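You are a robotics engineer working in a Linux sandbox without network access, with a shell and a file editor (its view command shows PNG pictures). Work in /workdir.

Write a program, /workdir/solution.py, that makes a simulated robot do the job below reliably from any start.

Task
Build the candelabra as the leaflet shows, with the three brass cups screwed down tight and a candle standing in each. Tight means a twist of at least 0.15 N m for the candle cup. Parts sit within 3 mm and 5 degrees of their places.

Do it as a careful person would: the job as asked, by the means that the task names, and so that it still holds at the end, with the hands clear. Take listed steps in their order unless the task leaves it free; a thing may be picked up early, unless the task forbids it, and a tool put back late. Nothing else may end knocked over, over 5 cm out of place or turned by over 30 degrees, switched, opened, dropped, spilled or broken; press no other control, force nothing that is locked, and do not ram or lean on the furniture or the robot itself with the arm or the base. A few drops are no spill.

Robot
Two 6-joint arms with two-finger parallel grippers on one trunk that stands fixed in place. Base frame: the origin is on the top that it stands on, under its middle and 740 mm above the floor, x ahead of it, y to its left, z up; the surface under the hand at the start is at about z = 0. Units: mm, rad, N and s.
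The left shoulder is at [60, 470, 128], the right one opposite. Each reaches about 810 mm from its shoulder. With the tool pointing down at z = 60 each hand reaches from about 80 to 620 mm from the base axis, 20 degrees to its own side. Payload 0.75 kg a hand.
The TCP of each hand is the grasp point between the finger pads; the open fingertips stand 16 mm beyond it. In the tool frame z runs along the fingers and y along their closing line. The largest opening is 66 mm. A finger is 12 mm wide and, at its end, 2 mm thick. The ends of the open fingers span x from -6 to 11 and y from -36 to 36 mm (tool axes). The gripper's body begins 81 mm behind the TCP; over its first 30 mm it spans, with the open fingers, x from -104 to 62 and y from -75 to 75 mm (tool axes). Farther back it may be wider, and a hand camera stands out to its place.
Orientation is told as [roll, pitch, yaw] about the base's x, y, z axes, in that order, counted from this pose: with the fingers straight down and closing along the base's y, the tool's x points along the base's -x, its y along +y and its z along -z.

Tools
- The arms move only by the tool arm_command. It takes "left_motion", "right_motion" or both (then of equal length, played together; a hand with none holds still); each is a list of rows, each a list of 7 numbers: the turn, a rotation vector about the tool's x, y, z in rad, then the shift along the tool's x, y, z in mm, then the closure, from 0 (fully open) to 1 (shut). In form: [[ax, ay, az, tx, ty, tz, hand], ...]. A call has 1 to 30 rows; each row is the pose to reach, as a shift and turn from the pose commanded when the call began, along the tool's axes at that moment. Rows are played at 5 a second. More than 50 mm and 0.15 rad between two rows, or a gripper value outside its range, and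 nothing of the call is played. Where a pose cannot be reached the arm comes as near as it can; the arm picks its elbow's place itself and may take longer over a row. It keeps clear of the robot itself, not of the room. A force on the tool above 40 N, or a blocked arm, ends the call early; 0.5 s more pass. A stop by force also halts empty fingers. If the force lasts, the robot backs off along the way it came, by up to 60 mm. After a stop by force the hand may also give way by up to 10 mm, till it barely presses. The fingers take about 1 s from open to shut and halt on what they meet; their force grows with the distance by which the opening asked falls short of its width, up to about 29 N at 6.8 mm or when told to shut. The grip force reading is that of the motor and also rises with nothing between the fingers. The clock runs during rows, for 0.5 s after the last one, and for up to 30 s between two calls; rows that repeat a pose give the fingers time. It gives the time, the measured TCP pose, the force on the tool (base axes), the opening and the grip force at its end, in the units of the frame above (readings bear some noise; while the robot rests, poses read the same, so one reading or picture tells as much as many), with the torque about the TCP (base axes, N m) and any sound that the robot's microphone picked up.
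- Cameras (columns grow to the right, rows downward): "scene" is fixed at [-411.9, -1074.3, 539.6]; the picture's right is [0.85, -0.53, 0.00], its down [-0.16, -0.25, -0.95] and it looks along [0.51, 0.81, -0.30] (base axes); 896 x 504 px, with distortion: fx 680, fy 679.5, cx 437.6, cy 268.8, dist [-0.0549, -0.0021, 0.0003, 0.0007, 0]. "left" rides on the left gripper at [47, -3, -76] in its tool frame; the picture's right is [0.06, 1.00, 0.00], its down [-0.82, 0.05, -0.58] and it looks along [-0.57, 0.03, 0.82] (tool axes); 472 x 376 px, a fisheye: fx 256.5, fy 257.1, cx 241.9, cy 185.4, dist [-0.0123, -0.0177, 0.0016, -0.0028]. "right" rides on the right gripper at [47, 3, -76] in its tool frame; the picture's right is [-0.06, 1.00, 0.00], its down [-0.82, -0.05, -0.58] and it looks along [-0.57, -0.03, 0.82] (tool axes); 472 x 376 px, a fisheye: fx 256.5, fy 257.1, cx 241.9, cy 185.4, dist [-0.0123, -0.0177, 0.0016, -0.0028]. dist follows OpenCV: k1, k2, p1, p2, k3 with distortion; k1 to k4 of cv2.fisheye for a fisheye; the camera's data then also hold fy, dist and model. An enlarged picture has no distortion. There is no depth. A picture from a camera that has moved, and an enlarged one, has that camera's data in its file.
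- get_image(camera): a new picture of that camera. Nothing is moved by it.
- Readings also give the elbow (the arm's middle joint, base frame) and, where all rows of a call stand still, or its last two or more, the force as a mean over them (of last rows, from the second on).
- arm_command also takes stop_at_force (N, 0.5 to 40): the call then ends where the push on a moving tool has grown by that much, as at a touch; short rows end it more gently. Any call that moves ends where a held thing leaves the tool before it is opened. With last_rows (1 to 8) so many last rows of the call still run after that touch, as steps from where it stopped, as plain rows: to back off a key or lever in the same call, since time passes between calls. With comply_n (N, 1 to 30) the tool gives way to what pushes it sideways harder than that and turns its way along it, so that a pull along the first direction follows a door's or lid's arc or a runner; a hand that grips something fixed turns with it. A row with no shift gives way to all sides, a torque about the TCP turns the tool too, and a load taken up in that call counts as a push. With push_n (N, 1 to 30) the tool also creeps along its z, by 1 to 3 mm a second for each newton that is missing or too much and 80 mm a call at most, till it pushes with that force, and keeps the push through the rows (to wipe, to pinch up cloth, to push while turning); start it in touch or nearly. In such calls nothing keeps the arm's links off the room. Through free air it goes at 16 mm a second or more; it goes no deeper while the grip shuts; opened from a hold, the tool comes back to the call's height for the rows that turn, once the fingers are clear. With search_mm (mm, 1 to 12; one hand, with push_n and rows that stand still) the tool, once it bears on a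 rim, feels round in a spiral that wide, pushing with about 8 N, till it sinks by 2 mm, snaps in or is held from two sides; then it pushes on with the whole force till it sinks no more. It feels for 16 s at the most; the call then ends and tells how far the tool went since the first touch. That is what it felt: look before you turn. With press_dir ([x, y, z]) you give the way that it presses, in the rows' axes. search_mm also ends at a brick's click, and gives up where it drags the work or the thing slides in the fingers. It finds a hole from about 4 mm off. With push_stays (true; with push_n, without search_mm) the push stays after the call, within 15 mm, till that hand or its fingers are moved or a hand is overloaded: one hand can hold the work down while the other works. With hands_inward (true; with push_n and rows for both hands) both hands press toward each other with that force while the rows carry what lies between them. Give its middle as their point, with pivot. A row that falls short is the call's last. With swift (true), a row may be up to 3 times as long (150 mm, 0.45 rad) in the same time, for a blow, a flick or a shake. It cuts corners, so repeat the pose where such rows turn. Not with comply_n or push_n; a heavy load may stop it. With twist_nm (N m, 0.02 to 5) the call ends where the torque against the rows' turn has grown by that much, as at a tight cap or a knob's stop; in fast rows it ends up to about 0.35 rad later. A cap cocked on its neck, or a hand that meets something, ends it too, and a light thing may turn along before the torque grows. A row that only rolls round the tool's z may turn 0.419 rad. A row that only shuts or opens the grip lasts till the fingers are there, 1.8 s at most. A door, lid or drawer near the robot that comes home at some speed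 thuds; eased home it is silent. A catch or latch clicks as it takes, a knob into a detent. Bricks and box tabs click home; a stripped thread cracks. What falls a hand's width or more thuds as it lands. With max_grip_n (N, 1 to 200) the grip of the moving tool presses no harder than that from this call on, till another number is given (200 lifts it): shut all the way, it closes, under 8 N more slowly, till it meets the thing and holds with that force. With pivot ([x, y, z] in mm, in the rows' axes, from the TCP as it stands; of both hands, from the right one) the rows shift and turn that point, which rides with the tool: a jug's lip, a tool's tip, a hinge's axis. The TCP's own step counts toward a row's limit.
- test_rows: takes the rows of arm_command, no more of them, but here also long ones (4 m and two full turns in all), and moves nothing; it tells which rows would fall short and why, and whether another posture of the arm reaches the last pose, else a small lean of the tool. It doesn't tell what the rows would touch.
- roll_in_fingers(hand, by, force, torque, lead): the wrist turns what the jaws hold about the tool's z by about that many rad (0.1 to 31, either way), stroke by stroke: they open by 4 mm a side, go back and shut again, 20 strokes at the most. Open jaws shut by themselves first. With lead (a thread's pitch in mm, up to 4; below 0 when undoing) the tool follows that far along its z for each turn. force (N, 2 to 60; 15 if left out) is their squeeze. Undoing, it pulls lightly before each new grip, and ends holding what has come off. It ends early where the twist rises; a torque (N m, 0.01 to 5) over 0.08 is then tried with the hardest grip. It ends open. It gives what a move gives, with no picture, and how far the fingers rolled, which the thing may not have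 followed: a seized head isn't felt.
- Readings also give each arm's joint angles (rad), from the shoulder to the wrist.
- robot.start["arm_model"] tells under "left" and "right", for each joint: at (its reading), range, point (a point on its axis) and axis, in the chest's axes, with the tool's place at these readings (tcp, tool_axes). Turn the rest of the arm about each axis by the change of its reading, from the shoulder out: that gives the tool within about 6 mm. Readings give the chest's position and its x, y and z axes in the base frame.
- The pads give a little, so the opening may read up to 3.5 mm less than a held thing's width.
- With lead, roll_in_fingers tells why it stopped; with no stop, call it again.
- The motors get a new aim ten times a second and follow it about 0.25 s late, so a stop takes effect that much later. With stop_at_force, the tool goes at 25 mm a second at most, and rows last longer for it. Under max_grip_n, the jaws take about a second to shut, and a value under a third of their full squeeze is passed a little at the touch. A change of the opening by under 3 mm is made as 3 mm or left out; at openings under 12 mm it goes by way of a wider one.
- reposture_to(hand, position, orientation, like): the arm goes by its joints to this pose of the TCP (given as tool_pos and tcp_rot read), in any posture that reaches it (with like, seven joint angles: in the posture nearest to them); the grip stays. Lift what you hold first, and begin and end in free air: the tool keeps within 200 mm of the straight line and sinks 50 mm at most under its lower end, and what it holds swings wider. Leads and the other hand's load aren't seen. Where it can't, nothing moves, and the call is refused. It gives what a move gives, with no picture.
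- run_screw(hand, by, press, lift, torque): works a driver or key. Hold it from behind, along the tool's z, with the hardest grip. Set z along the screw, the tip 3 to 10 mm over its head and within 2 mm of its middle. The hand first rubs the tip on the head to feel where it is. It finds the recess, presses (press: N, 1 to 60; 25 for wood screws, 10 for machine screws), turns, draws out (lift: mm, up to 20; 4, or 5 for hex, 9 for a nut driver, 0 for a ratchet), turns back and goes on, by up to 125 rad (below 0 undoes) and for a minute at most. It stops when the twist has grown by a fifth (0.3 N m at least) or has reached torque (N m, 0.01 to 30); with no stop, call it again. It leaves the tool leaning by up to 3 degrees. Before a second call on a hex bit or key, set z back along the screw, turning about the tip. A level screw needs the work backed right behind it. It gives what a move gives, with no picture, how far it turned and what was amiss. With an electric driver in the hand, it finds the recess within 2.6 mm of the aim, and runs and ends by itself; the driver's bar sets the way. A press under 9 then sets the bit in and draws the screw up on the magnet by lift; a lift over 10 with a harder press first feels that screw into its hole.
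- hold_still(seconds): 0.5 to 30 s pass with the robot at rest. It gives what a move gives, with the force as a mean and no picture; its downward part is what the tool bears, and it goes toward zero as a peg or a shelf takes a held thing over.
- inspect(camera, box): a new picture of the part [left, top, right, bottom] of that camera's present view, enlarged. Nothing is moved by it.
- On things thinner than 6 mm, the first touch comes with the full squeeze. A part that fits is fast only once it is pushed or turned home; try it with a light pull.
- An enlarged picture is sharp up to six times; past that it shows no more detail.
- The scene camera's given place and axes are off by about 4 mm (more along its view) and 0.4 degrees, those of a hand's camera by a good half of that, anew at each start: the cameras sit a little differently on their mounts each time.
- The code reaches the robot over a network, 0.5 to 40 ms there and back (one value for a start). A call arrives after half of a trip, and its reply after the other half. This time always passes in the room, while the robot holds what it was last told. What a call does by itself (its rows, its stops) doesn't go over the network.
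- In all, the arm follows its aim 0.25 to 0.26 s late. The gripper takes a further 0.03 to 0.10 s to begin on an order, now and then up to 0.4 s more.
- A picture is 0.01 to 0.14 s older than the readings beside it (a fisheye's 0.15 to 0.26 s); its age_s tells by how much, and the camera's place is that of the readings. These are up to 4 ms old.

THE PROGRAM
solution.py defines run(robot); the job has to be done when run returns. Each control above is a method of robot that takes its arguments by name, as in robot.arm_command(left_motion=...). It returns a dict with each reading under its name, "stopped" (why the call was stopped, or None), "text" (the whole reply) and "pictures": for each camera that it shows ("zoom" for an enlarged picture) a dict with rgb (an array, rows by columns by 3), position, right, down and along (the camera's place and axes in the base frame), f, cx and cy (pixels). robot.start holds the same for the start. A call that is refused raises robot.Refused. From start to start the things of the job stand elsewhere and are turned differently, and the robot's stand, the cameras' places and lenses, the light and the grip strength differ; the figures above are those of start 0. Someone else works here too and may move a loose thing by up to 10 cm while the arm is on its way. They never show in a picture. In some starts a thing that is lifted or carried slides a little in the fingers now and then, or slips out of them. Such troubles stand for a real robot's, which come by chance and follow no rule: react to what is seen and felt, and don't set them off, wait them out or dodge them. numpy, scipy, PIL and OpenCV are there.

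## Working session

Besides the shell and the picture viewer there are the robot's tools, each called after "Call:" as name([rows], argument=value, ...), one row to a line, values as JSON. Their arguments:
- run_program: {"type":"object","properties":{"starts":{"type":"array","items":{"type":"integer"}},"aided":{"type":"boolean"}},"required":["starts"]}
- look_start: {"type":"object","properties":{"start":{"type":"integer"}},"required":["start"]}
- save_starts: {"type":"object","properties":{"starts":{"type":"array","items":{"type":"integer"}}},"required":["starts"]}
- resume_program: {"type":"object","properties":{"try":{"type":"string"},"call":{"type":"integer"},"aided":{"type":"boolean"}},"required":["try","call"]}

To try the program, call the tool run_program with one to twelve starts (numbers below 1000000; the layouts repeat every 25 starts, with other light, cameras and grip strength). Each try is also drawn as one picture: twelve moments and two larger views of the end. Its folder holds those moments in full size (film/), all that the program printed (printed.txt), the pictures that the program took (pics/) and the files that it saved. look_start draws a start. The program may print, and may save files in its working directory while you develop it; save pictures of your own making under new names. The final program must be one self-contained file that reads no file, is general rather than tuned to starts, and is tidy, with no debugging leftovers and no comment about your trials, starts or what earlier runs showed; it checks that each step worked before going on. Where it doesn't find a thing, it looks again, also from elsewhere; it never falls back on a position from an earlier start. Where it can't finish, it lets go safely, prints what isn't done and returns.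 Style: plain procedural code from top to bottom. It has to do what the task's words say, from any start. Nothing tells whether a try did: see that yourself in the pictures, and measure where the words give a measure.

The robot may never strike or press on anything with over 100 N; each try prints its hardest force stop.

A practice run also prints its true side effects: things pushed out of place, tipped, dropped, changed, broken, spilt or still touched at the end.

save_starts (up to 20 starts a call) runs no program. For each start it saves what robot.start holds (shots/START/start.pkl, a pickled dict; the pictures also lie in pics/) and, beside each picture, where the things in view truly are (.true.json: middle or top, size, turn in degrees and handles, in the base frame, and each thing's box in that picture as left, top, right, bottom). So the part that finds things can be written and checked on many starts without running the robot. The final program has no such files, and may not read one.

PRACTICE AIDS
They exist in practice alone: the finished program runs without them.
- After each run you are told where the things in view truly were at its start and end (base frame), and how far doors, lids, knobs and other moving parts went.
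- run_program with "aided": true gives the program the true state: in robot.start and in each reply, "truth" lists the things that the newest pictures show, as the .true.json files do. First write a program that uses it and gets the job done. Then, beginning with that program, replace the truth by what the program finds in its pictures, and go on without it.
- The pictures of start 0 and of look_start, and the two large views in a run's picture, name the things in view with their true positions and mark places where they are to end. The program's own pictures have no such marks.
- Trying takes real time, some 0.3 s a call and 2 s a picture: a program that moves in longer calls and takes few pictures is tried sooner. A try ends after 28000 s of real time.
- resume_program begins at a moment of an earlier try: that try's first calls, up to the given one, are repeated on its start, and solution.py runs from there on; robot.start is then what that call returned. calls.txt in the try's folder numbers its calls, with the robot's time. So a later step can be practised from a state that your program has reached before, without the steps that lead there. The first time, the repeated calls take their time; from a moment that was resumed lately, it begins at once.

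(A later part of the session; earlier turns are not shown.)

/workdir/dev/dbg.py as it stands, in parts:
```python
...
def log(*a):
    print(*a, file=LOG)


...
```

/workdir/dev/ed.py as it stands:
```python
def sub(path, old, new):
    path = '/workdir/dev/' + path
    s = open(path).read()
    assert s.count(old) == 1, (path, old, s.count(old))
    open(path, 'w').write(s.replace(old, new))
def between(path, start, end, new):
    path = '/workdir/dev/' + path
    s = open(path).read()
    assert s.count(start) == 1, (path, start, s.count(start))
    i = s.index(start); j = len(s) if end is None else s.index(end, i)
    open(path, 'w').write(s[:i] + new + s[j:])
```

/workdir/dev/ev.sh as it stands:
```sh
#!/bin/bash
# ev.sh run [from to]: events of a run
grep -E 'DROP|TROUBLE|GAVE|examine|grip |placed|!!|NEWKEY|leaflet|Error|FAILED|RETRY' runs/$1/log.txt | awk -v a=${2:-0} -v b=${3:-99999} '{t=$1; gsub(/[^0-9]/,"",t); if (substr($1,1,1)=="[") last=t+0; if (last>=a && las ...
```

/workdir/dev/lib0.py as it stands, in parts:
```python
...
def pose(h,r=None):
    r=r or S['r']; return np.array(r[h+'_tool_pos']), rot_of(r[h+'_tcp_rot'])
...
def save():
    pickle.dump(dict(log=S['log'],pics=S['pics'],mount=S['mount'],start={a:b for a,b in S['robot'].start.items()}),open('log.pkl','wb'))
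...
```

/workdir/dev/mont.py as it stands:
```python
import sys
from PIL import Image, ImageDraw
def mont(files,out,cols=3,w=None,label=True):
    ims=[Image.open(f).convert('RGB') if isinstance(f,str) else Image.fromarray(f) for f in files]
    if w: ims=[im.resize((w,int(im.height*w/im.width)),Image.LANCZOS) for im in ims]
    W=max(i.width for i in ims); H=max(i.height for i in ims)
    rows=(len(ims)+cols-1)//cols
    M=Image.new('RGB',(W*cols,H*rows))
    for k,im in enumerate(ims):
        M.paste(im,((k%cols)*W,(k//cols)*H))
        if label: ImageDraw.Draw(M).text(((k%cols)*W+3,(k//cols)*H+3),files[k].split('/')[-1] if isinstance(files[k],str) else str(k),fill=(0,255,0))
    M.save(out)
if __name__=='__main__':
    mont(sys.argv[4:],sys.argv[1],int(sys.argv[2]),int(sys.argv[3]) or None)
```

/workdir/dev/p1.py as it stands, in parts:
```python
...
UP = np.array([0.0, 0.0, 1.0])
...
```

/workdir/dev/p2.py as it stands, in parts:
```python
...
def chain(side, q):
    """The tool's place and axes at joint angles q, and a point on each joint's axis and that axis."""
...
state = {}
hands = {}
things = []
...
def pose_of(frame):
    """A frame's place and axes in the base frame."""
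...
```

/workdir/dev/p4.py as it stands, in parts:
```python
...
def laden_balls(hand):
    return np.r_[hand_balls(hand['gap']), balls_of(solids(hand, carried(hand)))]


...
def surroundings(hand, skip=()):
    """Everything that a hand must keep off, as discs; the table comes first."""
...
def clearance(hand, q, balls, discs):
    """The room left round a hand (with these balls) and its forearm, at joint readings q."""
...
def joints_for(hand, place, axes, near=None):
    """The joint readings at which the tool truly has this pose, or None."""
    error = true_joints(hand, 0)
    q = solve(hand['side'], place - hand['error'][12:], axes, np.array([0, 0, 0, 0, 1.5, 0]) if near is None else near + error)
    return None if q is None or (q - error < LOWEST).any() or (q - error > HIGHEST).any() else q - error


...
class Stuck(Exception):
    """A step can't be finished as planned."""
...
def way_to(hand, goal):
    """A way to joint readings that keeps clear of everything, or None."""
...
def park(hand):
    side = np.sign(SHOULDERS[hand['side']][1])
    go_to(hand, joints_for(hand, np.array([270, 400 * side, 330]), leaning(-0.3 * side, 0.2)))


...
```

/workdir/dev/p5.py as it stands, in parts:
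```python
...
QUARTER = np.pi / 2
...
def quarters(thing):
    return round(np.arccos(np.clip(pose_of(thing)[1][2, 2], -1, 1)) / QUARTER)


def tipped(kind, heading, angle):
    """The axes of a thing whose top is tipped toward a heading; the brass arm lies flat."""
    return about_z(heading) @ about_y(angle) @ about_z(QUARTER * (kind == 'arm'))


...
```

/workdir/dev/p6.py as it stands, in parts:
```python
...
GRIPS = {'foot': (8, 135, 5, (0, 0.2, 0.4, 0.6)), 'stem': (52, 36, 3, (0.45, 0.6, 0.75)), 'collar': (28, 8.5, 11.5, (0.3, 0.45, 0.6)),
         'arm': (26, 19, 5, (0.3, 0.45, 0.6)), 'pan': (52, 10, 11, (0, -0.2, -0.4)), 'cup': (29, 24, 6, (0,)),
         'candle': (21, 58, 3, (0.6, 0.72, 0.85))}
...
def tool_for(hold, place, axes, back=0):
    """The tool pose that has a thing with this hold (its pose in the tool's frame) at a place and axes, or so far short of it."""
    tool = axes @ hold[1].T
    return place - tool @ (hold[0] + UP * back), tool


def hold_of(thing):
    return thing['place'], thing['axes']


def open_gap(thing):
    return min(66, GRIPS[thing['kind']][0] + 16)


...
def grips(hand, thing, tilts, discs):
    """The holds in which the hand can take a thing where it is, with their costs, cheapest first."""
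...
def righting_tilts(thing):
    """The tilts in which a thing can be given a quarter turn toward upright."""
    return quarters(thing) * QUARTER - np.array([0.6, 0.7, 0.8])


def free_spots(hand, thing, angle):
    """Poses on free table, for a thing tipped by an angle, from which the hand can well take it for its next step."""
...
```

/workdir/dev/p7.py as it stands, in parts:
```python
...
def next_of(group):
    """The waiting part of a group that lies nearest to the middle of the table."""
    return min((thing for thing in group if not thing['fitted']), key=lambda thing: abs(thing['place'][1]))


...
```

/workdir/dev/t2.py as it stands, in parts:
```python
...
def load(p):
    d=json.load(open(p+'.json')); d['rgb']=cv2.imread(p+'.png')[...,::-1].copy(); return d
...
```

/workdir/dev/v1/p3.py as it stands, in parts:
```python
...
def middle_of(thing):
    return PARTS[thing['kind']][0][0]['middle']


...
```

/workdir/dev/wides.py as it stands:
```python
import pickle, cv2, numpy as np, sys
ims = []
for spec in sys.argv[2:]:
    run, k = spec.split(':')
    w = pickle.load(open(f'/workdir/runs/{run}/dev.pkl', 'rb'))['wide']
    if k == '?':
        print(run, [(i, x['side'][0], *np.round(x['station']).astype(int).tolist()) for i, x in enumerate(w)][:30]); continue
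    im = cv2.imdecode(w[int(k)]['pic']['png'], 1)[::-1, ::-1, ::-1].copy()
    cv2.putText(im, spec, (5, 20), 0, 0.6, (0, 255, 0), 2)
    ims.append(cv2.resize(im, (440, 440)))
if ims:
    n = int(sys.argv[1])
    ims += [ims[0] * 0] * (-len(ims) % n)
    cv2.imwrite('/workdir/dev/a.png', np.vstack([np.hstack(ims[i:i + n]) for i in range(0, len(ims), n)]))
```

View /workdir/dev/a.png

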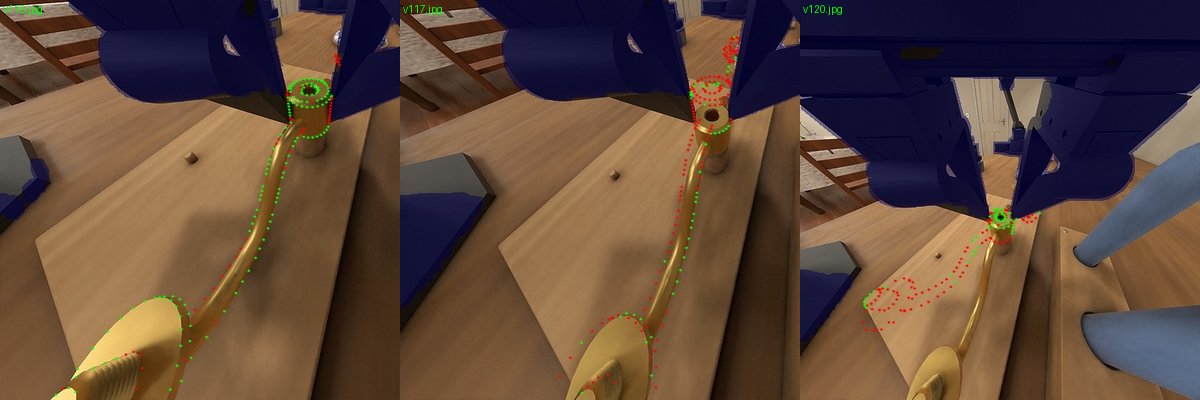

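```bash
cd /workdir; cat > dev/lg.sh <<'EOF'
#!/bin/bash
# lg.sh run from to [width]: log lines of a time span
awk -v a=$2 -v b=$3 '{t=$1; gsub(/[^0-9]/,"",t); if (substr($1,1,1)=="[") last=t+0; if (last>=a && last<=b) print}' runs/$1/log.txt | grep -v "  home" | sed -E 's/([0-9]\.[0-9])[0-9]{4,}/\1/g; s/\.0([],])/\1/g' | cut -c1-${4:-170}
EOF
bash dev/lg.sh 032_start4 1085 1135 | head -50; echo; bash dev/ev.sh 032_start5 0 99999 110 | head -90
```

```text
[1087]  see#332 l cup ok q0.86 s0 sh1.0 mv[-0.  -0.   0.1][-0. -0. -0.] d87 err[5.7 5.7 3.1] true[316, 198, 50] tilt180/179 yaw-162.0
[1087] hold [ 1.4 -0.5  0.9] [ 0.5  0.2 -0.4]
[1087] way 28 0 [12, 25]
[1096]  see#333 l cup ok q0.82 s0 sh1.0 mv[ 0.  -0.   0.1][-0.2  0.1 -0. ] d87 err[5.2 3.5 0.3] true[164, 157, 40] tilt80/81 yaw138.0
[1102] way 28 0 [31, 166]
[1107] way 28 0 [166, 112]
[1110] examine cup 0.77 at [169. 157.  21.] [1. 0. 0.]
[1110] way 28 0 [111, 98]
[1115]  see#334 l cup NO q0.60 s0 sh1.0 mv[-0.4  1.5 -4.1][-0.6  1.2 -0.5] d263 err[7.4 3.7 1.9] true[165, 150, 14] tilt89/90 yaw-97.0
[1115]  see#335 l cup NO q0.36 s0 sh1.0 mv[-0.2 -0.4  0.1][-0.6  0.7 -1.7] d264 err[7.4 4.3 5.7] true[165, 150, 14] tilt89/66 yaw-97.0
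[1115]  see#336 l cup NO q0.24 s0 sh1.0 mv[ 0.2 -0.8  1.9][-0.2 -0.4 -0.2] d287 err[ 15.3  -4.  -12.5] true[165, 150, 14] tilt89/162 yaw-97.0
[1115]  see#337 l cup NO q0.17 s1 sh1.0 mv[ 1.3 -0.1  4.7][-2.   3.3  1.1] d244 err[ 7.4 10.4 29.9] true[165, 150, 14] tilt89/164 yaw-97.0
[1115]  see#338 l cup ok q0.61 s0 sh1.0 mv[-0.2 -0.4  0.4][ 0.1 -0.  -0.1] d263 err[6.3 4.4 6.1] true[165, 150, 14] tilt89/89 yaw-97.0
[1115] way 28 0 [97, 133]
[1124]  see#339 l cup ok q0.67 s3 sh1.0 mv[ 1.9 -2.3 -0.5][0.  0.2 0.2] d260 err[6.1 4.3 5.7] true[165, 150, 14] tilt89/89 yaw-97.0
[1124] grip cup q1 cost inf None
[1124] grip cup q1 cost 3.3 49.8
[1134] way 28 0 [132, 9]

[38] leaflet 12 [398.1 410.    0. ] -90.8 'centre': [510.0, 407.0, 133.0], yaw': -91.0
[95] grip foot q0 cost 1.9 11.4
[136] grip stem q0 cost 2.9 34.3
DROP stem [ 194.2 -200.7   44.4]
[159] TROUBLE -
[173] examine stem 1.16 at [ 198. -198.   44.] [0. 0. 1.]
[188] grip stem q0 cost 2.9 34.3
[242] placed stem [ 0.3 -0.4  0.1] [ 0.  -0.1] True
[242] grip collar q0 cost 2.1 17.1
DROP collar [ 192.1 -283.6   45.6]
[263] TROUBLE -
[278] examine collar 1.07 at [ 195. -285.   13.] [0. 0. 1.]
[291] grip collar q0 cost 2.1 17.1
[330] placed collar [-0.1  0.2  0.5] [0.1 0.1] True
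[330] grip arm q0 cost 2.7 25.7
DROP arm [ 268.7 -262.    66.6]
[351] TROUBLE -
[368] examine arm 0.72 at [ 269. -262.   55.] [0. 0. 1.]
[391] grip arm q0 cost 2.6 25.7
[425] RETRY
[462] placed arm [-0.1  0.  -0.3] [0. 0.] True
[471] grip pan q0 cost 1.8 0.0
DROP pan [190.8 312.1  44. ]
[490] TROUBLE -
[504] examine pan 1.17 at [194. 311.  13.] [0. 0. 1.]
[517] grip pan q0 cost 1.7 0.0
[553] placed pan [ 0.5 -0.1 -1.4] [ 0.1 -0.1] True
[553] grip pan q0 cost 3.4 0.0
[592] placed pan [ 0.3 -0.1 -0.8] [ 0. -0.] True
[592] grip pan q0 cost 5.5 11.4
DROP pan [326.2 400.6 192. ]
NEWKEY {'heard': 'thud'}
[617] TROUBLE -
[632] examine pan 1.23 at [354. 534.  13.] [0. 0. 1.]
[644] grip pan q0 cost 1.6 0.0
[686] placed pan [ 0.  -0.5 -0.8] [-0.1 -0. ] True
[686] grip cup q0 cost 2.7 0.0
DROP cup [272.4 311.4  37.2]
[708] TROUBLE -
[723] examine cup 1.00 at [275. 311.  24.] [0. 0. 1.]
[736] grip cup q0 cost 2.7 0.0
[766] RETRY
[802] placed cup [-0.  -0.5  3.2] [ 0.1 -0.1] True
[830] placed cup [ 0.  -0.5  2.1] [ 0.1 -0.1] True
[877] placed cup [-0.1 -0.5  1.4] [ 0. -0.] True
[931] placed cup [0.6 0.1 0.5] [0.1 0.1] True
[934] grip cup q0 cost 2.8 0.0
DROP cup [384.2 359.7 216.6]
NEWKEY {'heard': 'thud'}
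[960] TROUBLE -
[974] examine cup 0.68 at [352. 311.  21.] [0.5 0.9 0. ]
[988] grip cup q1 cost inf None
[988] grip cup q1 cost 4.1 49.8
[1033] examine cup 1.16 at [171. 191.  24.] [0. 0. 1.]
[1046] grip cup q0 cost 2.8 0.0
[1099] placed cup [-0.1 -0.6  3. ] [ 0.1 -0.1] True
[1130] placed cup [-0.1 -0.5  1.6] [ 0.1 -0. ] True
[1179] placed cup [-0.1 -0.5  0.9] [ 0.2 -0. ] True
[1220] placed cup [ 0.3 -0.1  0.3] [0.2 0. ] True
[1222] grip cup q0 cost 2.9 0.0
DROP cup [275.9  47.  320.2]
NEWKEY {'heard': 'thud'}
[1250] TROUBLE -
[1263] examine cup 0.54 at [421. -35.  22.] [0.5 0.9 0. ]
[1269] examine cup 0.40 at [ 197. -136.   22.] [0.5 0.9 0. ]
[1285] examine cup 0.51 at [ 268. -121.   22.] [-0. -1.  0.]
[1291] examine cup 0.36 at [ 216. -115.   22.] [ 0.5 -0.9  0. ]
[1306] examine cup 0.54 at [414. 177.  21.] [0. 1. 0.]
[1312] examine cup 0.53 at [287. 253.  21.] [0. 1. 0.]
[1327] examine cup 0.77 at [ 282. -163.   21.] [1. 0. 0.]
[1333] examine cup 0.58 at [ 257. -245.   23.] [1. 0. 0.]
[1348] examine cup 0.59 at [316. -55.  21.] [ 0.9 -0.5  0. ]
[1354] examine cup 0.46 at [523. 173.  22.] [0. 1. 0.]
[1371] examine cup 0.40 at [ 45. -45.  21.] [-0.9  0.5  0. ]
[1386] examine cup 0.66 at [257. 288.  21.] [-0. -1.  0.]
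[1391] examine cup 0.45 at [411. 213.  21.] [-0. -1.  0.]
[1405] examine cup 0.77 at [ 285. -164.   21.] [1. 0. 0.]
[1411] examine cup 0.75 at [ 285. -231.   23.] [1. 0. 0.]
[1426] examine cup 0.44 at [177. 292.  20.] [-0. -1.  0.]
[1431] examine cup 0.41 at [ 47. 346.  21.] [0. 1. 0.]
[1446] examine cup 0.87 at [ 170. -209.   20.] [-1.  0.  0.]
[1452] examine cup 0.58 at [ 170. -162.   21.] [-1.  0.  0.]
[1465] examine cup 0.52 at [418. -42.  22.] [ 0.9 -0.5  0. ]
[1472] examine cup 0.40 at [ 187. -140.   22.] [-0. -1.  0.]
[1479] TROUBLE the cup was not found
[1495] examine cup 0.54 at [423. -34.  22.] [0.5 0.9 0. ]
[1501] examine cup 0.41 at [ 187. -140.   22.] [-0. -1.  0.]
[1516] examine cup 0.52 at [ 260. -127.   22.] [-0. -1.  0.]
[1523] examine cup 0.41 at [ 222. -117.   22.] [-0. -1.  0.]
[1537] examine cup 0.55 at [411. 177.  21.] [0. 1. 0.]
```

```bash
cd /workdir; bash dev/lg.sh 032_start4 1135 1200 | head -24; echo; bash dev/lg.sh 032_start5 1262 1292 | head -40; python3 dev/wides.py 2 '032_start5:?' | tail -32 | head -14
```

```text
[1137]  see#340 l cup ok q0.87 s3 sh1.0 mv[ 1.1 -1.  -2.6][ 0.2  0.1 -0. ] d147 err[7.3 4.4 2.7] true[165, 150, 14] tilt89/89 yaw-97.0
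[1140]  see#341 l cup ok q0.87 s1 sh1.0 mv[ 0.  -0.1 -1. ][ 0.  0. -0.] d121 err[7.8 3.7 1.9] true[165, 150, 14] tilt89/89 yaw-97.0
[1142]  see#342 l cup ok q0.88 s0 sh1.0 mv[-0.1 -0.4 -0. ][-0.  0. -0.] d98 err[7.9 3.7 1.9] true[165, 150, 14] tilt89/89 yaw-97.0
[1144] gap 28.3 22.2
[1144]  see#343 l cup ok q0.85 s2 sh1.0 mv[-1.6 -0.5 -0.3][ 0.   1.3 -0.3] d98 err[7.1 2.4 2.3] true[165, 151, 14] tilt89/89 yaw-96.0
[1144] hold [ 0.  -0.   1.2] [-1.1  0.6 -0.3]
[1147]  see#344 l cup ok q0.90 s0 sh1.0 mv[ 0.  0. -0.][-0.1  0.2 -0.1] d98 err[8.1 3.6 1.1] true[162, 152, 47] tilt89/89 yaw-94.0
[1147] hold [0.  0.1 1.2] [-1.2  0.5 -0.4]
[1147] TROUBLE there is no free way
[1147] way 28 3 [23, 55]
[1156]  see#345 l foot ok q0.83 s0 sh1.0 mv[0.1 0.5 0.3][-0. -0. -0.] d328 err[8.9 4.4 0. ] true[254, 36, 83] tilt0/0 yaw-75.0
[1156]  see#346 l arm ok q0.50 s0 sh1.0 mv[-0.  -0.3  0.2][ 0.1 -0.1 -0. ] d227 err[ 9.   4.2 -0.3] true[254, 36, 125] tilt0/0 yaw-156.0
[1156]  see#347 l cup ok q0.81 s0 sh1.0 mv[ 0.  0. -0.][-0.   0.1 -0. ] d98 err[7.7 4.8 2. ] true[222, 101, 244] tilt67/67 yaw-33.0
[1156] TROUBLE there is no free way
[1156] way 28 0 [56, 55]
[1170]  see#348 l foot ok q0.83 s0 sh1.0 mv[0.2 0.  0. ][-0. -0. -0.] d328 err[9.3 4.  0. ] true[254, 36, 83] tilt0/0 yaw-75.0
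[1170]  see#349 l arm ok q0.55 s0 sh1.0 mv[-0.  -0.1  0.2][ 0.1 -0.2  0. ] d228 err[ 9.1  4.3 -0.4] true[254, 36, 125] tilt0/0 yaw-156.0
[1170]  see#350 l cup ok q0.81 s0 sh1.0 mv[-0.  -0.   0.1][ 0.  0. -0.] d98 err[7.6 4.3 1.8] true[221, 102, 244] tilt67/67 yaw-32.0
[1170] TROUBLE there is no free way
[1170] way 28 0 [57, 55]
[1184]  see#351 l foot ok q0.82 s0 sh1.0 mv[-0.  -0.3 -0.2][ 0. -0. -0.] d325 err[9.4 4.  0. ] true[254, 36, 83] tilt0/0 yaw-75.0
[1184]  see#352 l arm ok q0.59 s0 sh0.9 mv[ 0.  -0.3  0.2][ 0.1  0.1 -0.1] d225 err[ 8.9  4.6 -0.5] true[254, 36, 125] tilt0/0 yaw-156.0
[1184]  see#353 l cup ok q0.83 s0 sh1.0 mv[ 0.  0. -0.][ 0.  0. -0.] d98 err[6.8 5.2 1.1] true[221, 102, 240] tilt66/66 yaw-33.0
[1184] TROUBLE there is no free way

[1263] examine cup 0.54 at [421. -35.  22.] [0.5 0.9 0. ]
[1263] way 28 0 [54, 32]
[1269]  see#342 l cup NO q0.00 s0 sh1.0 mv[0.5 0.6 0.1][-0.3  0.2  0. ] d270 err[ 108.6 -107.4 -130.3] true[360, 80, 160] tilt0/129 yaw-35.0
[1269]  see#343 l cup NO q0.00 s0 sh1.0 mv[-0. -0.  0.][ 0.1 -0.  -0. ] d253 err[  94.4 -103.6 -119.4] true[360, 80, 160] tilt0/114 yaw-35.0
[1269]  see#344 l cup NO q0.02 s0 sh0.9 mv[0.3 0.4 0.2][-0.   0.   0.2] d286 err[ 112.9 -118.3 -142.8] true[360, 80, 160] tilt0/99 yaw-35.0
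[1269]  see#345 l cup NO q0.01 s0 sh0.9 mv[ 0.7  0.6 -0.2][-0.2  0.1  0.2] d272 err[ 104.8 -111.2 -134.4] true[360, 80, 160] tilt0/116 yaw-35.0
[1269] examine cup 0.40 at [ 197. -136.   22.] [0.5 0.9 0. ]
[1269] way 28 2 [28, 35]
[1277]  see#346 l cup NO q0.48 s0 sh0.9 mv[ 0.5 -0.1  0.1][-2.5 -1.  -1.3] d304 err[-104.8 -232.1 -184.6] true[275, 50, 176] tilt0/117 yaw-132.0
[1277]  see#347 l cup NO q0.38 s0 sh1.0 mv[ 0.  -0.1 -0.7][ 0.8 -0.7  3.6] d304 err[ -31.  -190.8 -184.6] true[275, 50, 176] tilt0/57 yaw-132.0
[1277]  see#348 l cup NO q0.13 s0 sh0.9 mv[ 0.8 -0.2  0.6][1.1 0.7 1.6] d279 err[-103.3 -215.2 -163.6] true[275, 50, 176] tilt0/140 yaw-132.0
[1277]  see#349 l cup NO q0.06 s0 sh1.0 mv[-1.6  0.  -1.9][-1.6  0.4  0.5] d287 err[ -94.6 -218.9 -171.3] true[275, 50, 176] tilt0/39 yaw-132.0
[1277]  see#350 l cup NO q0.29 s0 sh1.0 mv[-0.  -0.1 -0.4][ 0.1  0.1 -0.2] d304 err[-104.4 -231.8 -184.7] true[275, 50, 176] tilt0/120 yaw-132.0
[1277] way 28 0 [36, 168]
[1285] examine cup 0.51 at [ 268. -121.   22.] [-0. -1.  0.]
[1285] way 28 0 [169, 56]
[1291]  see#351 l cup NO q0.39 s1 sh1.0 mv[ 0.1 -0.1 -0.3][ 2.7  2.6 -2.7] d316 err[  20.5 -198.2 -196.9] true[275, 50, 176] tilt0/57 yaw-132.0
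[1291]  see#352 l cup NO q0.30 s1 sh1.0 mv[0.  0.3 0.9][-4.8 -4.4  4.1] d289 err[ -17.6 -219.4 -163.7] true[275, 50, 176] tilt0/117 yaw-132.0
[1291]  see#353 l cup NO q0.09 s0 sh1.0 mv[-0.7 -0.  -0.7][2.7 0.8 2.3] d257 err[ -15.8 -199.4 -137.8] true[275, 50, 176] tilt0/144 yaw-132.0
[1291]  see#354 l cup NO q0.11 s0 sh1.0 mv[ 1.   0.5 -0.1][-0.6  1.6  0.4] d297 err[  12.9 -192.3 -179.4] true[275, 50, 176] tilt0/135 yaw-132.0
[1291] examine cup 0.36 at [ 216. -115.   22.] [ 0.5 -0.9  0. ]
[1291] way 28 0 [56, 39]
032_start5 [(0, 'l', 260, 120), (1, 'l', 265, 375), (2, 'l', 409, 370), (3, 'r', 305, -295), (4, 'r', 305, -295), (5, 'r', 194, -200), (6, 'r', 192, -284), (7, 'r', 269, -262), (8, 'l', 191, 312), (9, 'l', 324, 400), (10, 'l', 273, 311), (11, 'l', 379, 360), (12, 'l', 170, 190), (13, 'l', 270, 58), (14, 'l', 270, 58), (15, 'l', 270, 188), (16, 'l', 270, -72), (17, 'l', 400, 58), (18, 'l', 140, 58), (19, 'l', 400, 278), (20, 'l', 400, -162), (21, 'l', 170, 278), (22, 'l', 170, -162), (23, 'l', 270, 58), (24, 'l', 270, 58), (25, 'l', 270, 58), (26, 'l', 270, 188), (27, 'l', 270, -72), (28, 'l', 400, 58), (29, 'l', 140, 58)]
```

```bash
cd /workdir; python3 dev/wides.py 3 032_start5:13 032_start5:14 032_start5:16; cp dev/a.png dev/b.png; R=runs/032_start5;  python3 dev/mont.py dev/a.png 3 400 $R/v346.jpg $R/v351.jpg $R/v342.jpg; python3 - <<'EOF'
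from PIL import Image
a=Image.open('/workdir/dev/a.png');b=Image.open('/workdir/dev/b.png').resize((1200,400))
c=Image.new('RGB',(1200,800));c.paste(b,(0,0));c.paste(a,(0,400));c.save('/workdir/dev/a.png')
EOF
```

```text
(no output)
```

View /workdir/dev/a.png

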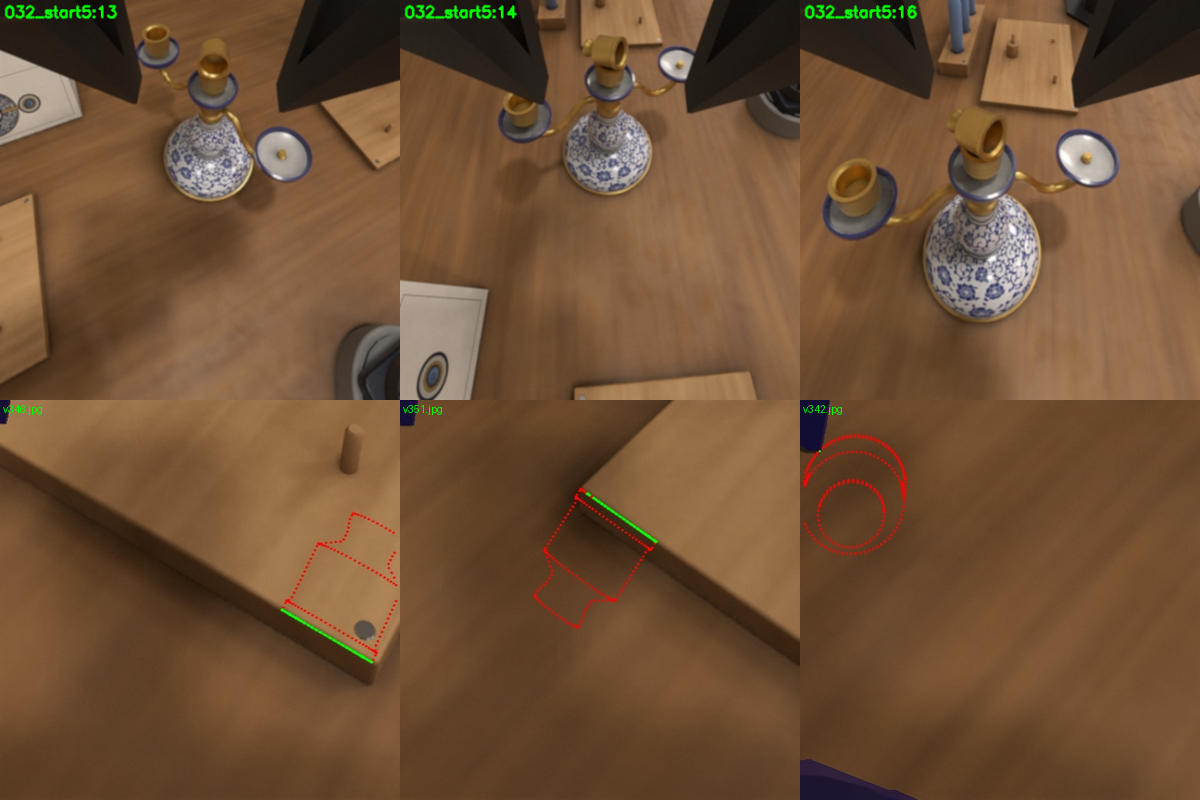

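```bash
cd /workdir; cat dev/mc.py; ls runs/032_start4/*.pkl
```

```text
import sys, pickle, glob, json, types, collections
exec(''.join(open(f'/workdir/dev/p{i}.py').read() for i in range(1,8)))
np.set_printoptions(precision=1, suppress=True)
LOGS=[]
def trace(w,*a): LOGS.append(a)
NAMES = {'candelabra foot': ('foot', 83), 'china stem': ('stem', 37.5), 'brass collar': ('collar', 7), 'brass arm': ('arm', 2), 'drip pan': ('pan', 6.5), 'candle cup': ('cup', 18), 'dinner candle': ('candle', 70)}
NAT=dict(stem=np.radians(85),collar=QUARTER,arm=QUARTER,cup=np.radians(70),candle=QUARTER,pan=0)
def setup(s):
    begin(types.SimpleNamespace(start=pickle.load(open(f'/workdir/shots/{s}/start.pkl','rb'))))
    seen={}
    for f in glob.glob(f'/workdir/shots/{s}/pics/*.true.json'):
        d=json.load(open(f))
        for t in (d if isinstance(d,list) else d.get('things',d)): seen[(t['name'],str(t.get('centre')))]=t
    K=collections.defaultdict(list)
    for t in seen.values():
        if t['name'] in NAMES:
            k,h=NAMES[t['name']]; o=new_thing(k); things.append(o); K[k].append(o)
            settle(o,None,np.array(t['centre'])*[1,1,0]+UP*RESTS[k],about_z(np.radians(t['yaw'])),[1]*3+[.001]*3)
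        if t['name']=='leaflet' and 150<t['centre'][1]<560: L=t
    if [len(K[k]) for k in RESTS]!=[1,1,1,1,3,3,3]: return None
    note_boards(K['arm'][0],K['cup'],K['candle'])
    a=np.radians(L['yaw']); u=np.array([np.cos(a),np.sin(a)]); n=np.array([-u[1],u[0]]); c=np.array(L['centre'][:2])-96*n; slope=u[0]/u[1]
    front, face = np.array([c[0]+slope*(410-c[1])-10, 410, 0]), about_z(-np.arctan(slope)) @ about_y(0.33)
    state['fixtures'].append((None, block(front + 40 * face[:, 0], face, 80, 570 * np.hypot(1, slope), -30, 285)))
    for h in hands.values(): park(h)
    return K
def go_to(hand,goal):
    hand['joints']=goal; return True
def take(hand, thing, tilts, targets, lift):
    hold = plan_grip(hand, thing, tilts, targets, lift)
    if hold is None: return False
    STEPS.append(hand['side'][0]+str(quarters(thing)))
    thing.update(on=hand,place=hold[0],axes=hold[1]); return True
def put_down(hand, thing, targets):
    pose = best_placing(hand, thing, hold_of(thing), targets, 25)[1]
    mid=pose[0]+pose[1]@middle_of(thing); z=pose[1][:,2]; c=round(np.arccos(np.clip(z[2],-1,1))/QUARTER)
    axes=tipped(thing['kind'],np.arctan2(z[1],z[0]),NAT[thing['kind']]) if c==1 else pose[1]
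    thing.update(on=None,axes=axes,place=(mid-axes@middle_of(thing))*[1,1,0]-UP*underside(thing['kind'],axes))
def find_again(hand,thing): things.append(thing)
rng=np.random.default_rng(int(sys.argv[1])); res=collections.defaultdict(list); N=int(sys.argv[2]); kinds=sys.argv[3:]
t0=time.time()
for it in range(N):
    K=None
    while K is None: s=rng.integers(25); K=setup(s)
    foot=K['foot'][0]; arm=K['arm'][0]; foot['place']=SITE+rng.normal(size=3)*[5,5,0]; foot['axes']=np.eye(3); foot['fitted']=True
    seats=[(foot,UP*153),(arm,STUDS[0]),(arm,STUDS[1])]
    jobs=[('right','stem',foot,UP*34,132),('right','collar',foot,UP*109,57),('right','arm',foot,UP*123,43)]+[('left','pan',h,p,13) for h,p in seats]+[('left','cup',h,p+UP*5.4,7.6) for h,p in seats]+[('right','candle',k,UP*15,21) for k in range(3)]
    pick=rng.choice([i for i,j in enumerate(jobs) if not kinds or j[1] in kinds])
    for i,(side,kind,host,seat,tip) in enumerate(jobs):
        if kind=='candle': host=sorted(K['cup'],key=lambda c:-np.linalg.norm(pose_of(c)[0]-SHOULDERS['right']))[host]
        thing=next_of(K[kind])
        if i==pick: break
        thing.update(on=host,place=seat,axes=about_z(ARM_YAW) if kind=='arm' else np.eye(3),fitted=True)
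    hand=state['working']=hands[side]; start=thing['place'].copy(); lose(thing); discs=surroundings(hand)[1:]; balls=balls_of(PARTS[kind])
    while True:
        mid=start+(point_of(host,seat)-start)*rng.uniform(0,1)**2+rng.normal(size=3)*50; mid[2]=0
        r=rng.random(); angle=(np.pi if r<.2 else 0) if kind=='pan' else 0 if r<.2 and kind in('stem','cup','collar') else np.pi if r<.3 and kind=='cup' else NAT[kind]
        axes=tipped(kind,rng.uniform(0,6.28),angle); ok=False
        for z in (0,12.2):
            place=mid-axes@middle_of(thing)*[1,1,0]+UP*(z-underside(kind,axes))
            if gaps(np.c_[balls[:,:3]@axes.T+place,balls[:,3]],discs).min()>-2 and (z==0 or gaps(np.array([[*mid[:2],8,0]]),discs)[0]<0): ok=True; break
        if ok: break
    thing.update(place=place,axes=axes); things.append(thing); STEPS=[]; LOGS.clear()
    try:
        fetch(hand,thing,[(point_of(host,seat),a) for a in ([about_z(ARM_YAW),about_z(ARM_YAW+np.pi)] if kind=='arm' else SPINS)],tip+30); good=True
    except Stuck as e:
        good=False; print('FAIL layout',s,kind,pick,'mid',mid[:2],'from',start[:2],'z',z,'axis',axes[:,2],STEPS,e,'now',point_of(thing,middle_of(thing)),flush=True)
    res[kind].append((good,len(STEPS)))
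for k,v in res.items(): print(k,sum(g for g,_ in v),'/',len(v),'grips',np.mean([n for g,n in v if g]).round(2))
print(round(time.time()-t0),'s')
runs/032_start4/ck_1.1.pkl
runs/032_start4/ck_137.1.pkl
runs/032_start4/ck_1690.9.pkl
runs/032_start4/ck_514.8.pkl
runs/032_start4/ck_797.9.pkl
runs/032_start4/dev.pkl
```

```bash
cd /workdir; python3 - <<'EOF'
import sys; sys.path.insert(0,'/workdir/dev')
from ed import *
sub('dev/mc.py', """    STEPS.append(hand['side'][0]+str(quarters(thing)))
    thing.update(on=hand,place=hold[0],axes=hold[1]); return True
""", """    STEPS.append(hand['side'][0]+str(quarters(thing)))
    hand['gap']=open_gap(thing)
    check_way(hand, joints_for(hand, *tool_for(hold,*pose_of(thing),60)), 'take')
    p,a=tool_for(hold,*pose_of(thing)); q=joints_for(hand,p+UP*34,a); hand['joints']=joints_for(hand,p,a) if q is None else q; hand['gap']=GRIPS[thing['kind']][0]
    thing.update(on=hand,place=hold[0],axes=hold[1]); return True
def check_way(hand,q,what):
    if way_to(hand,q) is None:
        pickle.dump(({k:v for k,v in state.items() if k!='robot'},hands,things,hand,q),open(f'/tmp/noway_{sys.argv[1]}_{it}.pkl','wb'))
        raise Stuck(f'NOWAY {it} '+what+str([round(clearance(hand,x,laden_balls(hand),surroundings(hand))) for x in (hand['joints'],q)]))
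    hand['joints']=q
""")
sub('dev/mc.py', """    mid=pose[0]+pose[1]@middle_of(thing);""", """    check_way(hand,joints_for(hand,*tool_for(hold_of(thing),pose[0]+UP*25,pose[1])),'put'); park(hand)
    mid=pose[0]+pose[1]@middle_of(thing);""")
EOF
(timeout 500 python3 dev/mc.py 1 40 cup > /tmp/m1.txt 2>&1 &) ; timeout 500 python3 dev/mc.py 2 40 candle pan stem collar arm; sleep 20; cat /tmp/m1.txt
```

```text
arm 6 / 6 grips 1.17
candle 12 / 12 grips 1.25
stem 6 / 6 grips 1.0
pan 12 / 12 grips 1.17
collar 4 / 4 grips 1.25
94 sTraceback (most recent call last):
  File "<stdin>", line 3, in <module>
  File "/workdir/dev/ed.py", line 3, in sub
    s = open(path).read()
        ~~~~^^^^^^
FileNotFoundError: [Errno 2] No such file or directory: '/workdir/dev/dev/mc.py'
```

```bash
cd /workdir; cat dev/ed.py; python3 - <<'EOF'
import sys; sys.path.insert(0,'/workdir/dev')
from ed import *
sub('mc.py', """    STEPS.append(hand['side'][0]+str(quarters(thing)))
    thing.update(on=hand,place=hold[0],axes=hold[1]); return True
""", """    STEPS.append(hand['side'][0]+str(quarters(thing)))
    hand['gap']=open_gap(thing)
    check_way(hand, joints_for(hand, *tool_for(hold,*pose_of(thing),60)), 'take')
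    p,a=tool_for(hold,*pose_of(thing)); q=joints_for(hand,p+UP*34,a); hand['joints']=joints_for(hand,p,a) if q is None else q; hand['gap']=GRIPS[thing['kind']][0]
    thing.update(on=hand,place=hold[0],axes=hold[1]); return True
def check_way(hand,q,what):
    if way_to(hand,q) is None:
        pickle.dump(({k:v for k,v in state.items() if k!='robot'},hands,things,hand,q),open(f'/tmp/noway_{sys.argv[1]}_{it}.pkl','wb'))
        raise Stuck(f'NOWAY {it} '+what+str([round(clearance(hand,x,laden_balls(hand),surroundings(hand))) for x in (hand['joints'],q)]))
    hand['joints']=q
""")
sub('mc.py', """    mid=pose[0]+pose[1]@middle_of(thing);""", """    check_way(hand,joints_for(hand,*tool_for(hold_of(thing),pose[0]+UP*25,pose[1])),'put'); park(hand)
    mid=pose[0]+pose[1]@middle_of(thing);""")
EOF
pkill -f mc.py; (timeout 560 python3 dev/mc.py 1 40 cup > /tmp/m1.txt 2>&1 &) ; timeout 500 python3 dev/mc.py 2 40 candle pan stem collar arm; while pgrep -f "mc.py 1" >/dev/null; do sleep 3; done; cat /tmp/m1.txt
```

```text
def sub(path, old, new):
    path = '/workdir/dev/' + path
    s = open(path).read()
    assert s.count(old) == 1, (path, old, s.count(old))
    open(path, 'w').write(s.replace(old, new))
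def between(path, start, end, new):
    path = '/workdir/dev/' + path
    s = open(path).read()
    assert s.count(start) == 1, (path, start, s.count(start))
    i = s.index(start); j = len(s) if end is None else s.index(end, i)
    open(path, 'w').write(s[:i] + new + s[j:])
arm 6 / 6 grips 1.17
candle 12 / 12 grips 1.25
stem 6 / 6 grips 1.0
pan 12 / 12 grips 1.17
collar 4 / 4 grips 1.25
113 s
FAIL layout 16 cup 7 mid [338.6 294.1] from [282. 400.] z 0 axis [0.2 0.9 0.3] [] there is no room to grip the cup now [338.6 294.1  14.7]
FAIL layout 17 cup 6 mid [314.2 188.3] from [282. 315.] z 0 axis [-0.9 -0.2  0.3] ['l1'] NOWAY 30 put[7, 20] now [314.2 188.3  48.7]
cup 38 / 40 grips 2.03
389 s
```

```bash
cd /workdir; ls /tmp/noway*; cat > /tmp/nw.py <<'EOF'
import sys,pickle
exec(''.join(open(f'/workdir/dev/p{i}.py').read() for i in range(1,8)))
np.set_printoptions(precision=2, suppress=True)
def trace(*a): print(a)
s,h,t,hand,q=pickle.load(open(sys.argv[1],'rb')); state.update(s); hands.update(h); things[:]=t
print(hand['joints'],q, chain(hand['side'],hand['joints'])[0], chain(hand['side'],q)[0], chain(hand['side'],q)[1][:,2])
b,d=laden_balls(hand),surroundings(hand)
for x in (hand['joints'],q):
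    p,a=chain(hand['side'],x)[:2]
    for sh in [UP*k for k in (0,10,20,40,90,150)]+[-a[:,2]*k for k in (20,40,90)]:
        f=joints_for(hand,p+sh,a,x); print(sh, None if f is None else round(clearance(hand,f,b,d)), end='; ')
    print()
t0=time.time(); print(way_to(hand,q), time.time()-t0)
EOF
python3 /tmp/nw.py /tmp/noway_1_30.pkl
```

```text
/tmp/noway_1_30.pkl
[-1.03  0.14  2.04  0.43  0.89 -1.5 ] [-1.46  0.48  1.76  0.39  1.69  0.41] [306.65 186.68  56.42] [168.17 185.79  52.87] [ 0.31  0.7  -0.64]
[0. 0. 0.] 7; [ 0.  0. 10.] 9; [ 0.  0. 20.] 14; [ 0.  0. 40.] 29; [ 0.  0. 90.] 50; [  0.   0. 150.] 73; [-6.73 -1.42 18.78] 16; [-13.46  -2.84  37.56] 24; [-30.27  -6.38  84.51] 52; 
[0. 0. 0.] 20; [ 0.  0. 10.] 23; [ 0.  0. 20.] 25; [ 0.  0. 40.] 17; [ 0.  0. 90.] 12; [  0.   0. 150.] 25; [ -6.11 -14.02  12.88] 15; [-12.22 -28.05  25.77] 5; [-27.51 -63.1   57.98] -10; 
None 6.861733913421631
```

```bash
cd /workdir; bash dev/ev.sh 032_start4 1690 2300 110 | head -40; bash dev/ev.sh 032_start5 2000 99999 110 | grep -v "examine cup" | head -40
```

```text
[1701] grip candle q0 cost 2.5 41.2
DROP candle [ 356.1 -182.1   58. ]
[1725] TROUBLE -
[1740] examine candle 1.00 at [ 430. -197.   17.] [ 1.  -0.2  0. ]
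[1748] examine candle 0.63 at [ 380. -194.   75.] [0. 0. 1.]
[1761] examine candle 1.08 at [ 435. -199.   17.] [ 1.  -0.2  0. ]
[1777] grip candle q1 cost inf None
[1791] TROUBLE there is no room to grip the candle
[1805] examine candle 1.00 at [ 434. -196.   16.] [ 1.  -0.2  0. ]
[1814] examine candle 0.82 at [ 394. -188.   17.] [-1.   0.2  0. ]
[1827] examine candle 1.07 at [ 435. -199.   16.] [ 1.  -0.2  0. ]
[1834] examine candle 0.65 at [ 394. -191.   16.] [-1.   0.2  0. ]
[1847] examine candle 0.96 at [ 432. -194.   17.] [ 1.  -0.2  0. ]
[1854] examine candle 0.67 at [ 377. -184.   76.] [0. 0. 1.]
[1867] examine candle 0.59 at [ 433. -200.   17.] [ 1.  -0.2  0. ]
[1875] examine candle 0.51 at [ 480. -210.   17.] [ 1.  -0.2  0. ]
[1888] examine candle 1.04 at [ 438. -196.    1.] [-1.   0.2  0. ]
[1896] examine candle 0.47 at [ 375. -194.   75.] [0. 0. 1.]
[1909] examine candle 1.05 at [ 435. -198.   17.] [ 1.  -0.2  0. ]
[1925] grip candle q1 cost inf None
[1939] TROUBLE there is no room to grip the candle
[1953] examine candle 0.97 at [ 434. -196.   16.] [ 1.  -0.2  0. ]
[1961] examine candle 0.81 at [ 394. -189.   17.] [-1.   0.2  0. ]
[1974] examine candle 1.08 at [ 433. -198.   16.] [-1.   0.2  0. ]
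[1982] examine candle 0.59 at [ 472. -207.   15.] [ 1.  -0.2  0. ]
[1996] examine candle 0.97 at [ 431. -196.   17.] [ 1.  -0.2  0. ]
[2004] examine candle 0.67 at [ 377. -183.   76.] [0. 0. 1.]
[2018] examine candle 0.58 at [ 433. -200.   17.] [ 1.  -0.2  0. ]
[2026] examine candle 0.53 at [ 488. -211.   17.] [-1.   0.2  0. ]
[2040] grip candle q1 cost inf None
[2055] TROUBLE there is no room to grip the candle
[2069] examine candle 0.99 at [ 434. -196.   16.] [ 1.  -0.2  0. ]
[2077] examine candle 0.81 at [ 395. -188.   17.] [-1.   0.2  0. ]
[2090] examine candle 1.07 at [ 434. -198.   16.] [ 1.  -0.2  0. ]
[2105] grip candle q1 cost inf None
[2120] TROUBLE there is no room to grip the candle
[2134] examine candle 1.00 at [ 432. -196.   17.] [ 1.  -0.2  0. ]
[2142] examine candle 0.71 at [ 383. -186.   17.] [-1.   0.2  0. ]
[2156] grip candle q1 cost inf None
[2170] TROUBLE there is no room to grip the candle
[2206] TROUBLE the cup was not found
[2450] TROUBLE the cup was not found
[2686] TROUBLE the cup was not found
GAVE UP the cup could not be fitted
[2702] grip candle q0 cost 2.8 41.2
DROP candle [ 355.6 -105.7   89.2]
NEWKEY {'heard': 'thud'}
[2727] TROUBLE -
[2741] examine candle 1.10 at [ 432. -105.   15.] [1. 0. 0.]
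[2756] grip candle q1 cost inf None
[2756] grip candle q1 cost 6.0 90.0
[2801] examine candle 1.07 at [230. -47.  17.] [-0.9  0.4  0. ]
[2815] grip candle q1 cost inf None
[2831] TROUBLE there is no room to grip the candle
[2845] examine candle 1.06 at [232. -47.  16.] [-0.9  0.4  0. ]
[2860] grip candle q1 cost 3.6 48.7
[2909] placed candle [ 0.1 -0.1 -0.6] [ 0.  -0.8] True
[2909] grip candle q0 cost 2.5 34.3
DROP candle [ 362.5 -295.2   32.9]
[2929] TROUBLE -
[2945] examine candle 0.95 at [ 372. -297.   76.] [0. 0. 1.]
[2960] grip candle q0 cost 2.5 34.3
[2983] TROUBLE the candle is not where it was expected
[3022] examine candle 0.84 at [264. -87.  16.] [-1.   0.2  0. ]
[3037] grip candle q1 cost 3.4 48.7
[3061] TROUBLE the cup is not where it was expected
[3129] RETRY
[3139] !! stopped in row 4 (right hand): the force on the tool passed its limit at 40 N (the readings are from
NEWKEY {'heard': 'thud'}
[3161] RETRY
[3176] !! stopped in row 4 (right hand): the force on the tool passed its limit at 52 N (the readings are from
[3177] RETRY
NEWKEY {'heard': 'thud'}
[3239] placed candle [0. 0. 0.] [0. 0.] False
[3239] TROUBLE the candle does not sit right
GAVE UP the candle could not be fitted
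[3266] placed candle [ 0.  -0.   0.3] [-0.5 -0.1] True
```

```bash
cd /workdir; bash dev/lg.sh 032_start4 1740 1792 | cut -c1-150 | head -34; cat > /tmp/c4.py <<'EOF'
import sys,pickle
exec(''.join(open(f'/workdir/dev/p{i}.py').read() for i in range(1,8)))
np.set_printoptions(precision=2, suppress=True)
def trace(*a): print(a)
label,s,h,t,_,_=pickle.load(open('runs/032_start4/ck_1690.9.pkl','rb')); state.update(s); hands.update(h); things[:]=t
print([(x['kind'],pose_of(x)[0].round(),x['fitted']) for x in things])
c=next_of([x for x in things if x['kind']=='candle']); c['astray']=True
ax=tipped('candle',-0.2,QUARTER); c.update(axes=ax,place=np.array([435,-197,10.5])-ax@middle_of(c))
hand=hands['right']
for tilts in (righting_tilts(c), QUARTER+np.array([0,.35,-.35,.7,-.7])):
    g=grips(hand,c,np.r_[tilts,-tilts],surroundings(hand)); print(len(g),[round(x[0],1) for x in g[:5]])
for ang in (0,QUARTER): print(len(free_spots(hand,c,ang)))
EOF
python3 /tmp/c4.py
```

```text
[1740] examine candle 1.00 at [ 430. -197.   17.] [ 1.  -0.2  0. ]
[1740] way 28 0 [172, 93]
[1748]  see#460 r candle NO q0.47 s0 sh1.0 mv[ 0.7 -0.4  2.1][-0.4 -0.1 -0.8] d300 err[ -4.7   2.8 -31. ] true[438, -191, 10] tilt90/84 yaw-98.0
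[1748]  see#461 r candle NO q0.55 s0 sh1.0 mv[-0.9  0.3  0.5][-0.1  0.5  1.4] d278 err[-15.1   0.1 -12.6] true[438, -191, 10] tilt90/57 yaw-98.0
[1748]  see#462 r candle NO q0.45 s0 sh1.0 mv[-0.1  0.7  0.6][ 0.1 -0.5  0.2] d281 err[ -6.1  -1.9 -13.9] true[438, -191, 10] tilt90/120 yaw-98.0
[1748]  see#463 r candle NO q0.48 s0 sh1.0 mv[-0.8  0.6  0.2][-0.7 -0.3  1.2] d280 err[-19.9   1.4 -15.2] true[438, -191, 10] tilt90/123 yaw-98.0
[1748]  see#464 r candle NO q0.47 s0 sh1.0 mv[0.1 0.3 1. ][-0.9 -0.9 -1.1] d299 err[ -4.7   2.8 -31. ] true[438, -191, 10] tilt90/96 yaw-98.0
[1748]  see#465 r candle NO q0.48 s0 sh1.0 mv[ 1.6 -0.8 -0.8][0.5 1.5 1.8] d278 err[-15.1   0.1 -12.6] true[438, -191, 10] tilt90/123 yaw-98.0
[1748]  see#466 r candle ok q0.51 s0 sh1.0 mv[-1.1  1.8 -3.1][1.3 2.2 0.8] d275 err[-14.1  -0.1 -12.9] true[438, -191, 10] tilt90/58 yaw-98.0
[1748] examine candle 0.63 at [ 380. -194.   75.] [0. 0. 1.]
[1748] way 28 0 [94, 109]
[1755]  see#467 r candle NO q0.48 s0 sh1.0 mv[-0.1  0.1  3.1][-0.8 -1.9 -0.4] d370 err[  0.7   1.4 -32.6] true[438, -191, 10] tilt90/87 yaw-98.0
[1755]  see#468 r candle NO q0.55 s0 sh1.0 mv[-0.8  0.4 -2.1][0.5 1.5 1.3] d332 err[-7.7 -3.7 -0.4] true[438, -191, 10] tilt90/57 yaw-98.0
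[1755]  see#469 r candle NO q0.49 s0 sh1.0 mv[-1.   0.9  1.7][-0.4  0.6 -0.4] d341 err[-12.1  -2.7  -7.7] true[438, -191, 10] tilt90/126 yaw-98.0
[1755]  see#470 r candle NO q0.46 s0 sh1.0 mv[ 0.6 -0.2 -1.4][ 0.5 -2.3  0.7] d353 err[-15.8   2.  -22.7] true[438, -191, 10] tilt90/57 yaw-98.0
[1755]  see#471 r candle NO q0.45 s1 sh1.0 mv[-1.1  0.3 -1.4][-2.  -4.2 -1.3] d366 err[  0.7   1.4 -32.6] true[438, -191, 10] tilt90/93 yaw-98.0
[1755]  see#472 r candle NO q0.44 s0 sh1.0 mv[ 0.8 -0.3 -2.7][0.2 1.  1.2] d331 err[-7.7 -3.7 -0.4] true[438, -191, 10] tilt90/123 yaw-98.0
[1755]  see#473 r candle ok q0.54 s0 sh1.0 mv[-1.3 -0.8  4.3][0.7 1.4 0.5] d337 err[-7.6 -4.9  1.5] true[438, -191, 10] tilt90/59 yaw-98.0
[1755] way 28 0 [111, 172]
[1761] examine candle 1.08 at [ 435. -199.   17.] [ 1.  -0.2  0. ]
[1761] way 28 0 [172, 95]
[1769]  see#474 r candle NO q0.61 s2 sh1.0 mv[  1.7   3.4 -12.7][-2.1 -3.1 -1.7] d274 err[ -4.8  -0.2 -18.3] true[438, -191, 10] tilt90/84 yaw-98.0
[1769]  see#475 r candle NO q0.54 s0 sh1.0 mv[ 0.3 -0.8  0.6][0.6 1.2 0.9] d278 err[-12.7  -0.7  -9.2] true[438, -191, 10] tilt90/60 yaw-98.0
[1769]  see#476 r candle NO q0.49 s0 sh1.0 mv[-0.7  1.5 -1.4][0.1 0.  0.1] d270 err[-5.4 -4.5 -3.3] true[438, -191, 10] tilt90/121 yaw-98.0
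[1769]  see#477 r candle NO q0.49 s0 sh1.0 mv[ 0.5 -0.2 -0.9][0.9 1.6 1. ] d282 err[-19.4   1.8 -15. ] true[438, -191, 10] tilt90/120 yaw-98.0
[1769]  see#478 r candle NO q0.85 s7 sh1.0 mv[ -6.    7.5 -11.1][-3.9 -6.  -2.8] d274 err[ -4.8  -0.2 -18.3] true[438, -191, 10] tilt90/96 yaw-98.0
[1769]  see#479 r candle NO q0.47 s0 sh1.0 mv[ 1.7 -1.2 -0.6][1.4 2.5 1.3] d277 err[-12.7  -0.7  -9.2] true[438, -191, 10] tilt90/120 yaw-98.0
[1769]  see#480 r candle ok q0.92 s0 sh1.0 mv[ 0.7  0.3 -2.7][-0.7 -1.1 -0.4] d271 err[-0.5 -4.2 -5. ] true[438, -191, 10] tilt90/89 yaw-98.0
[1769] way 28 0 [96, 69]
[1777]  see#481 r candle ok q0.86 s1 sh1.0 mv[-0.6  1.2  0.7][ 1.5  0.4 -0.1] d262 err[-1.8 -4.6 -3.2] true[438, -191, 10] tilt90/87 yaw-98.0
[1777] grip candle q1 cost inf None
[1777] grip candle q1 cost inf None
[1777] grip candle q1 cost inf None
[1777] way 28 0 [70, 174]
[('foot', array([266.,  42.,   0.]), True), ('candle', array([ 361., -299.,    8.]), False), ('candle', array([ 360., -360.,    8.]), False), ('candle', array([ 362., -239.,    8.]), False), ('stem', array([266.,  42.,  33.]), True), ('collar', array([266.,  42., 109.]), True), ('arm', array([265.,  42., 123.]), True), ('pan', array([266.,  41., 152.]), True), ('pan', array([182.,  10., 136.]), True), ('pan', array([349.,  74., 137.]), True), ('cup', array([266.,  42., 159.]), True), ('cup', array([350.,  74., 143.]), True)]
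34 [np.float64(3.4), np.float64(3.8), np.float64(4.2), np.float64(4.6), np.float64(5.4)]
91 [np.float64(2.4), np.float64(2.6), np.float64(3.0), np.float64(3.5), np.float64(3.9)]
160
50
```

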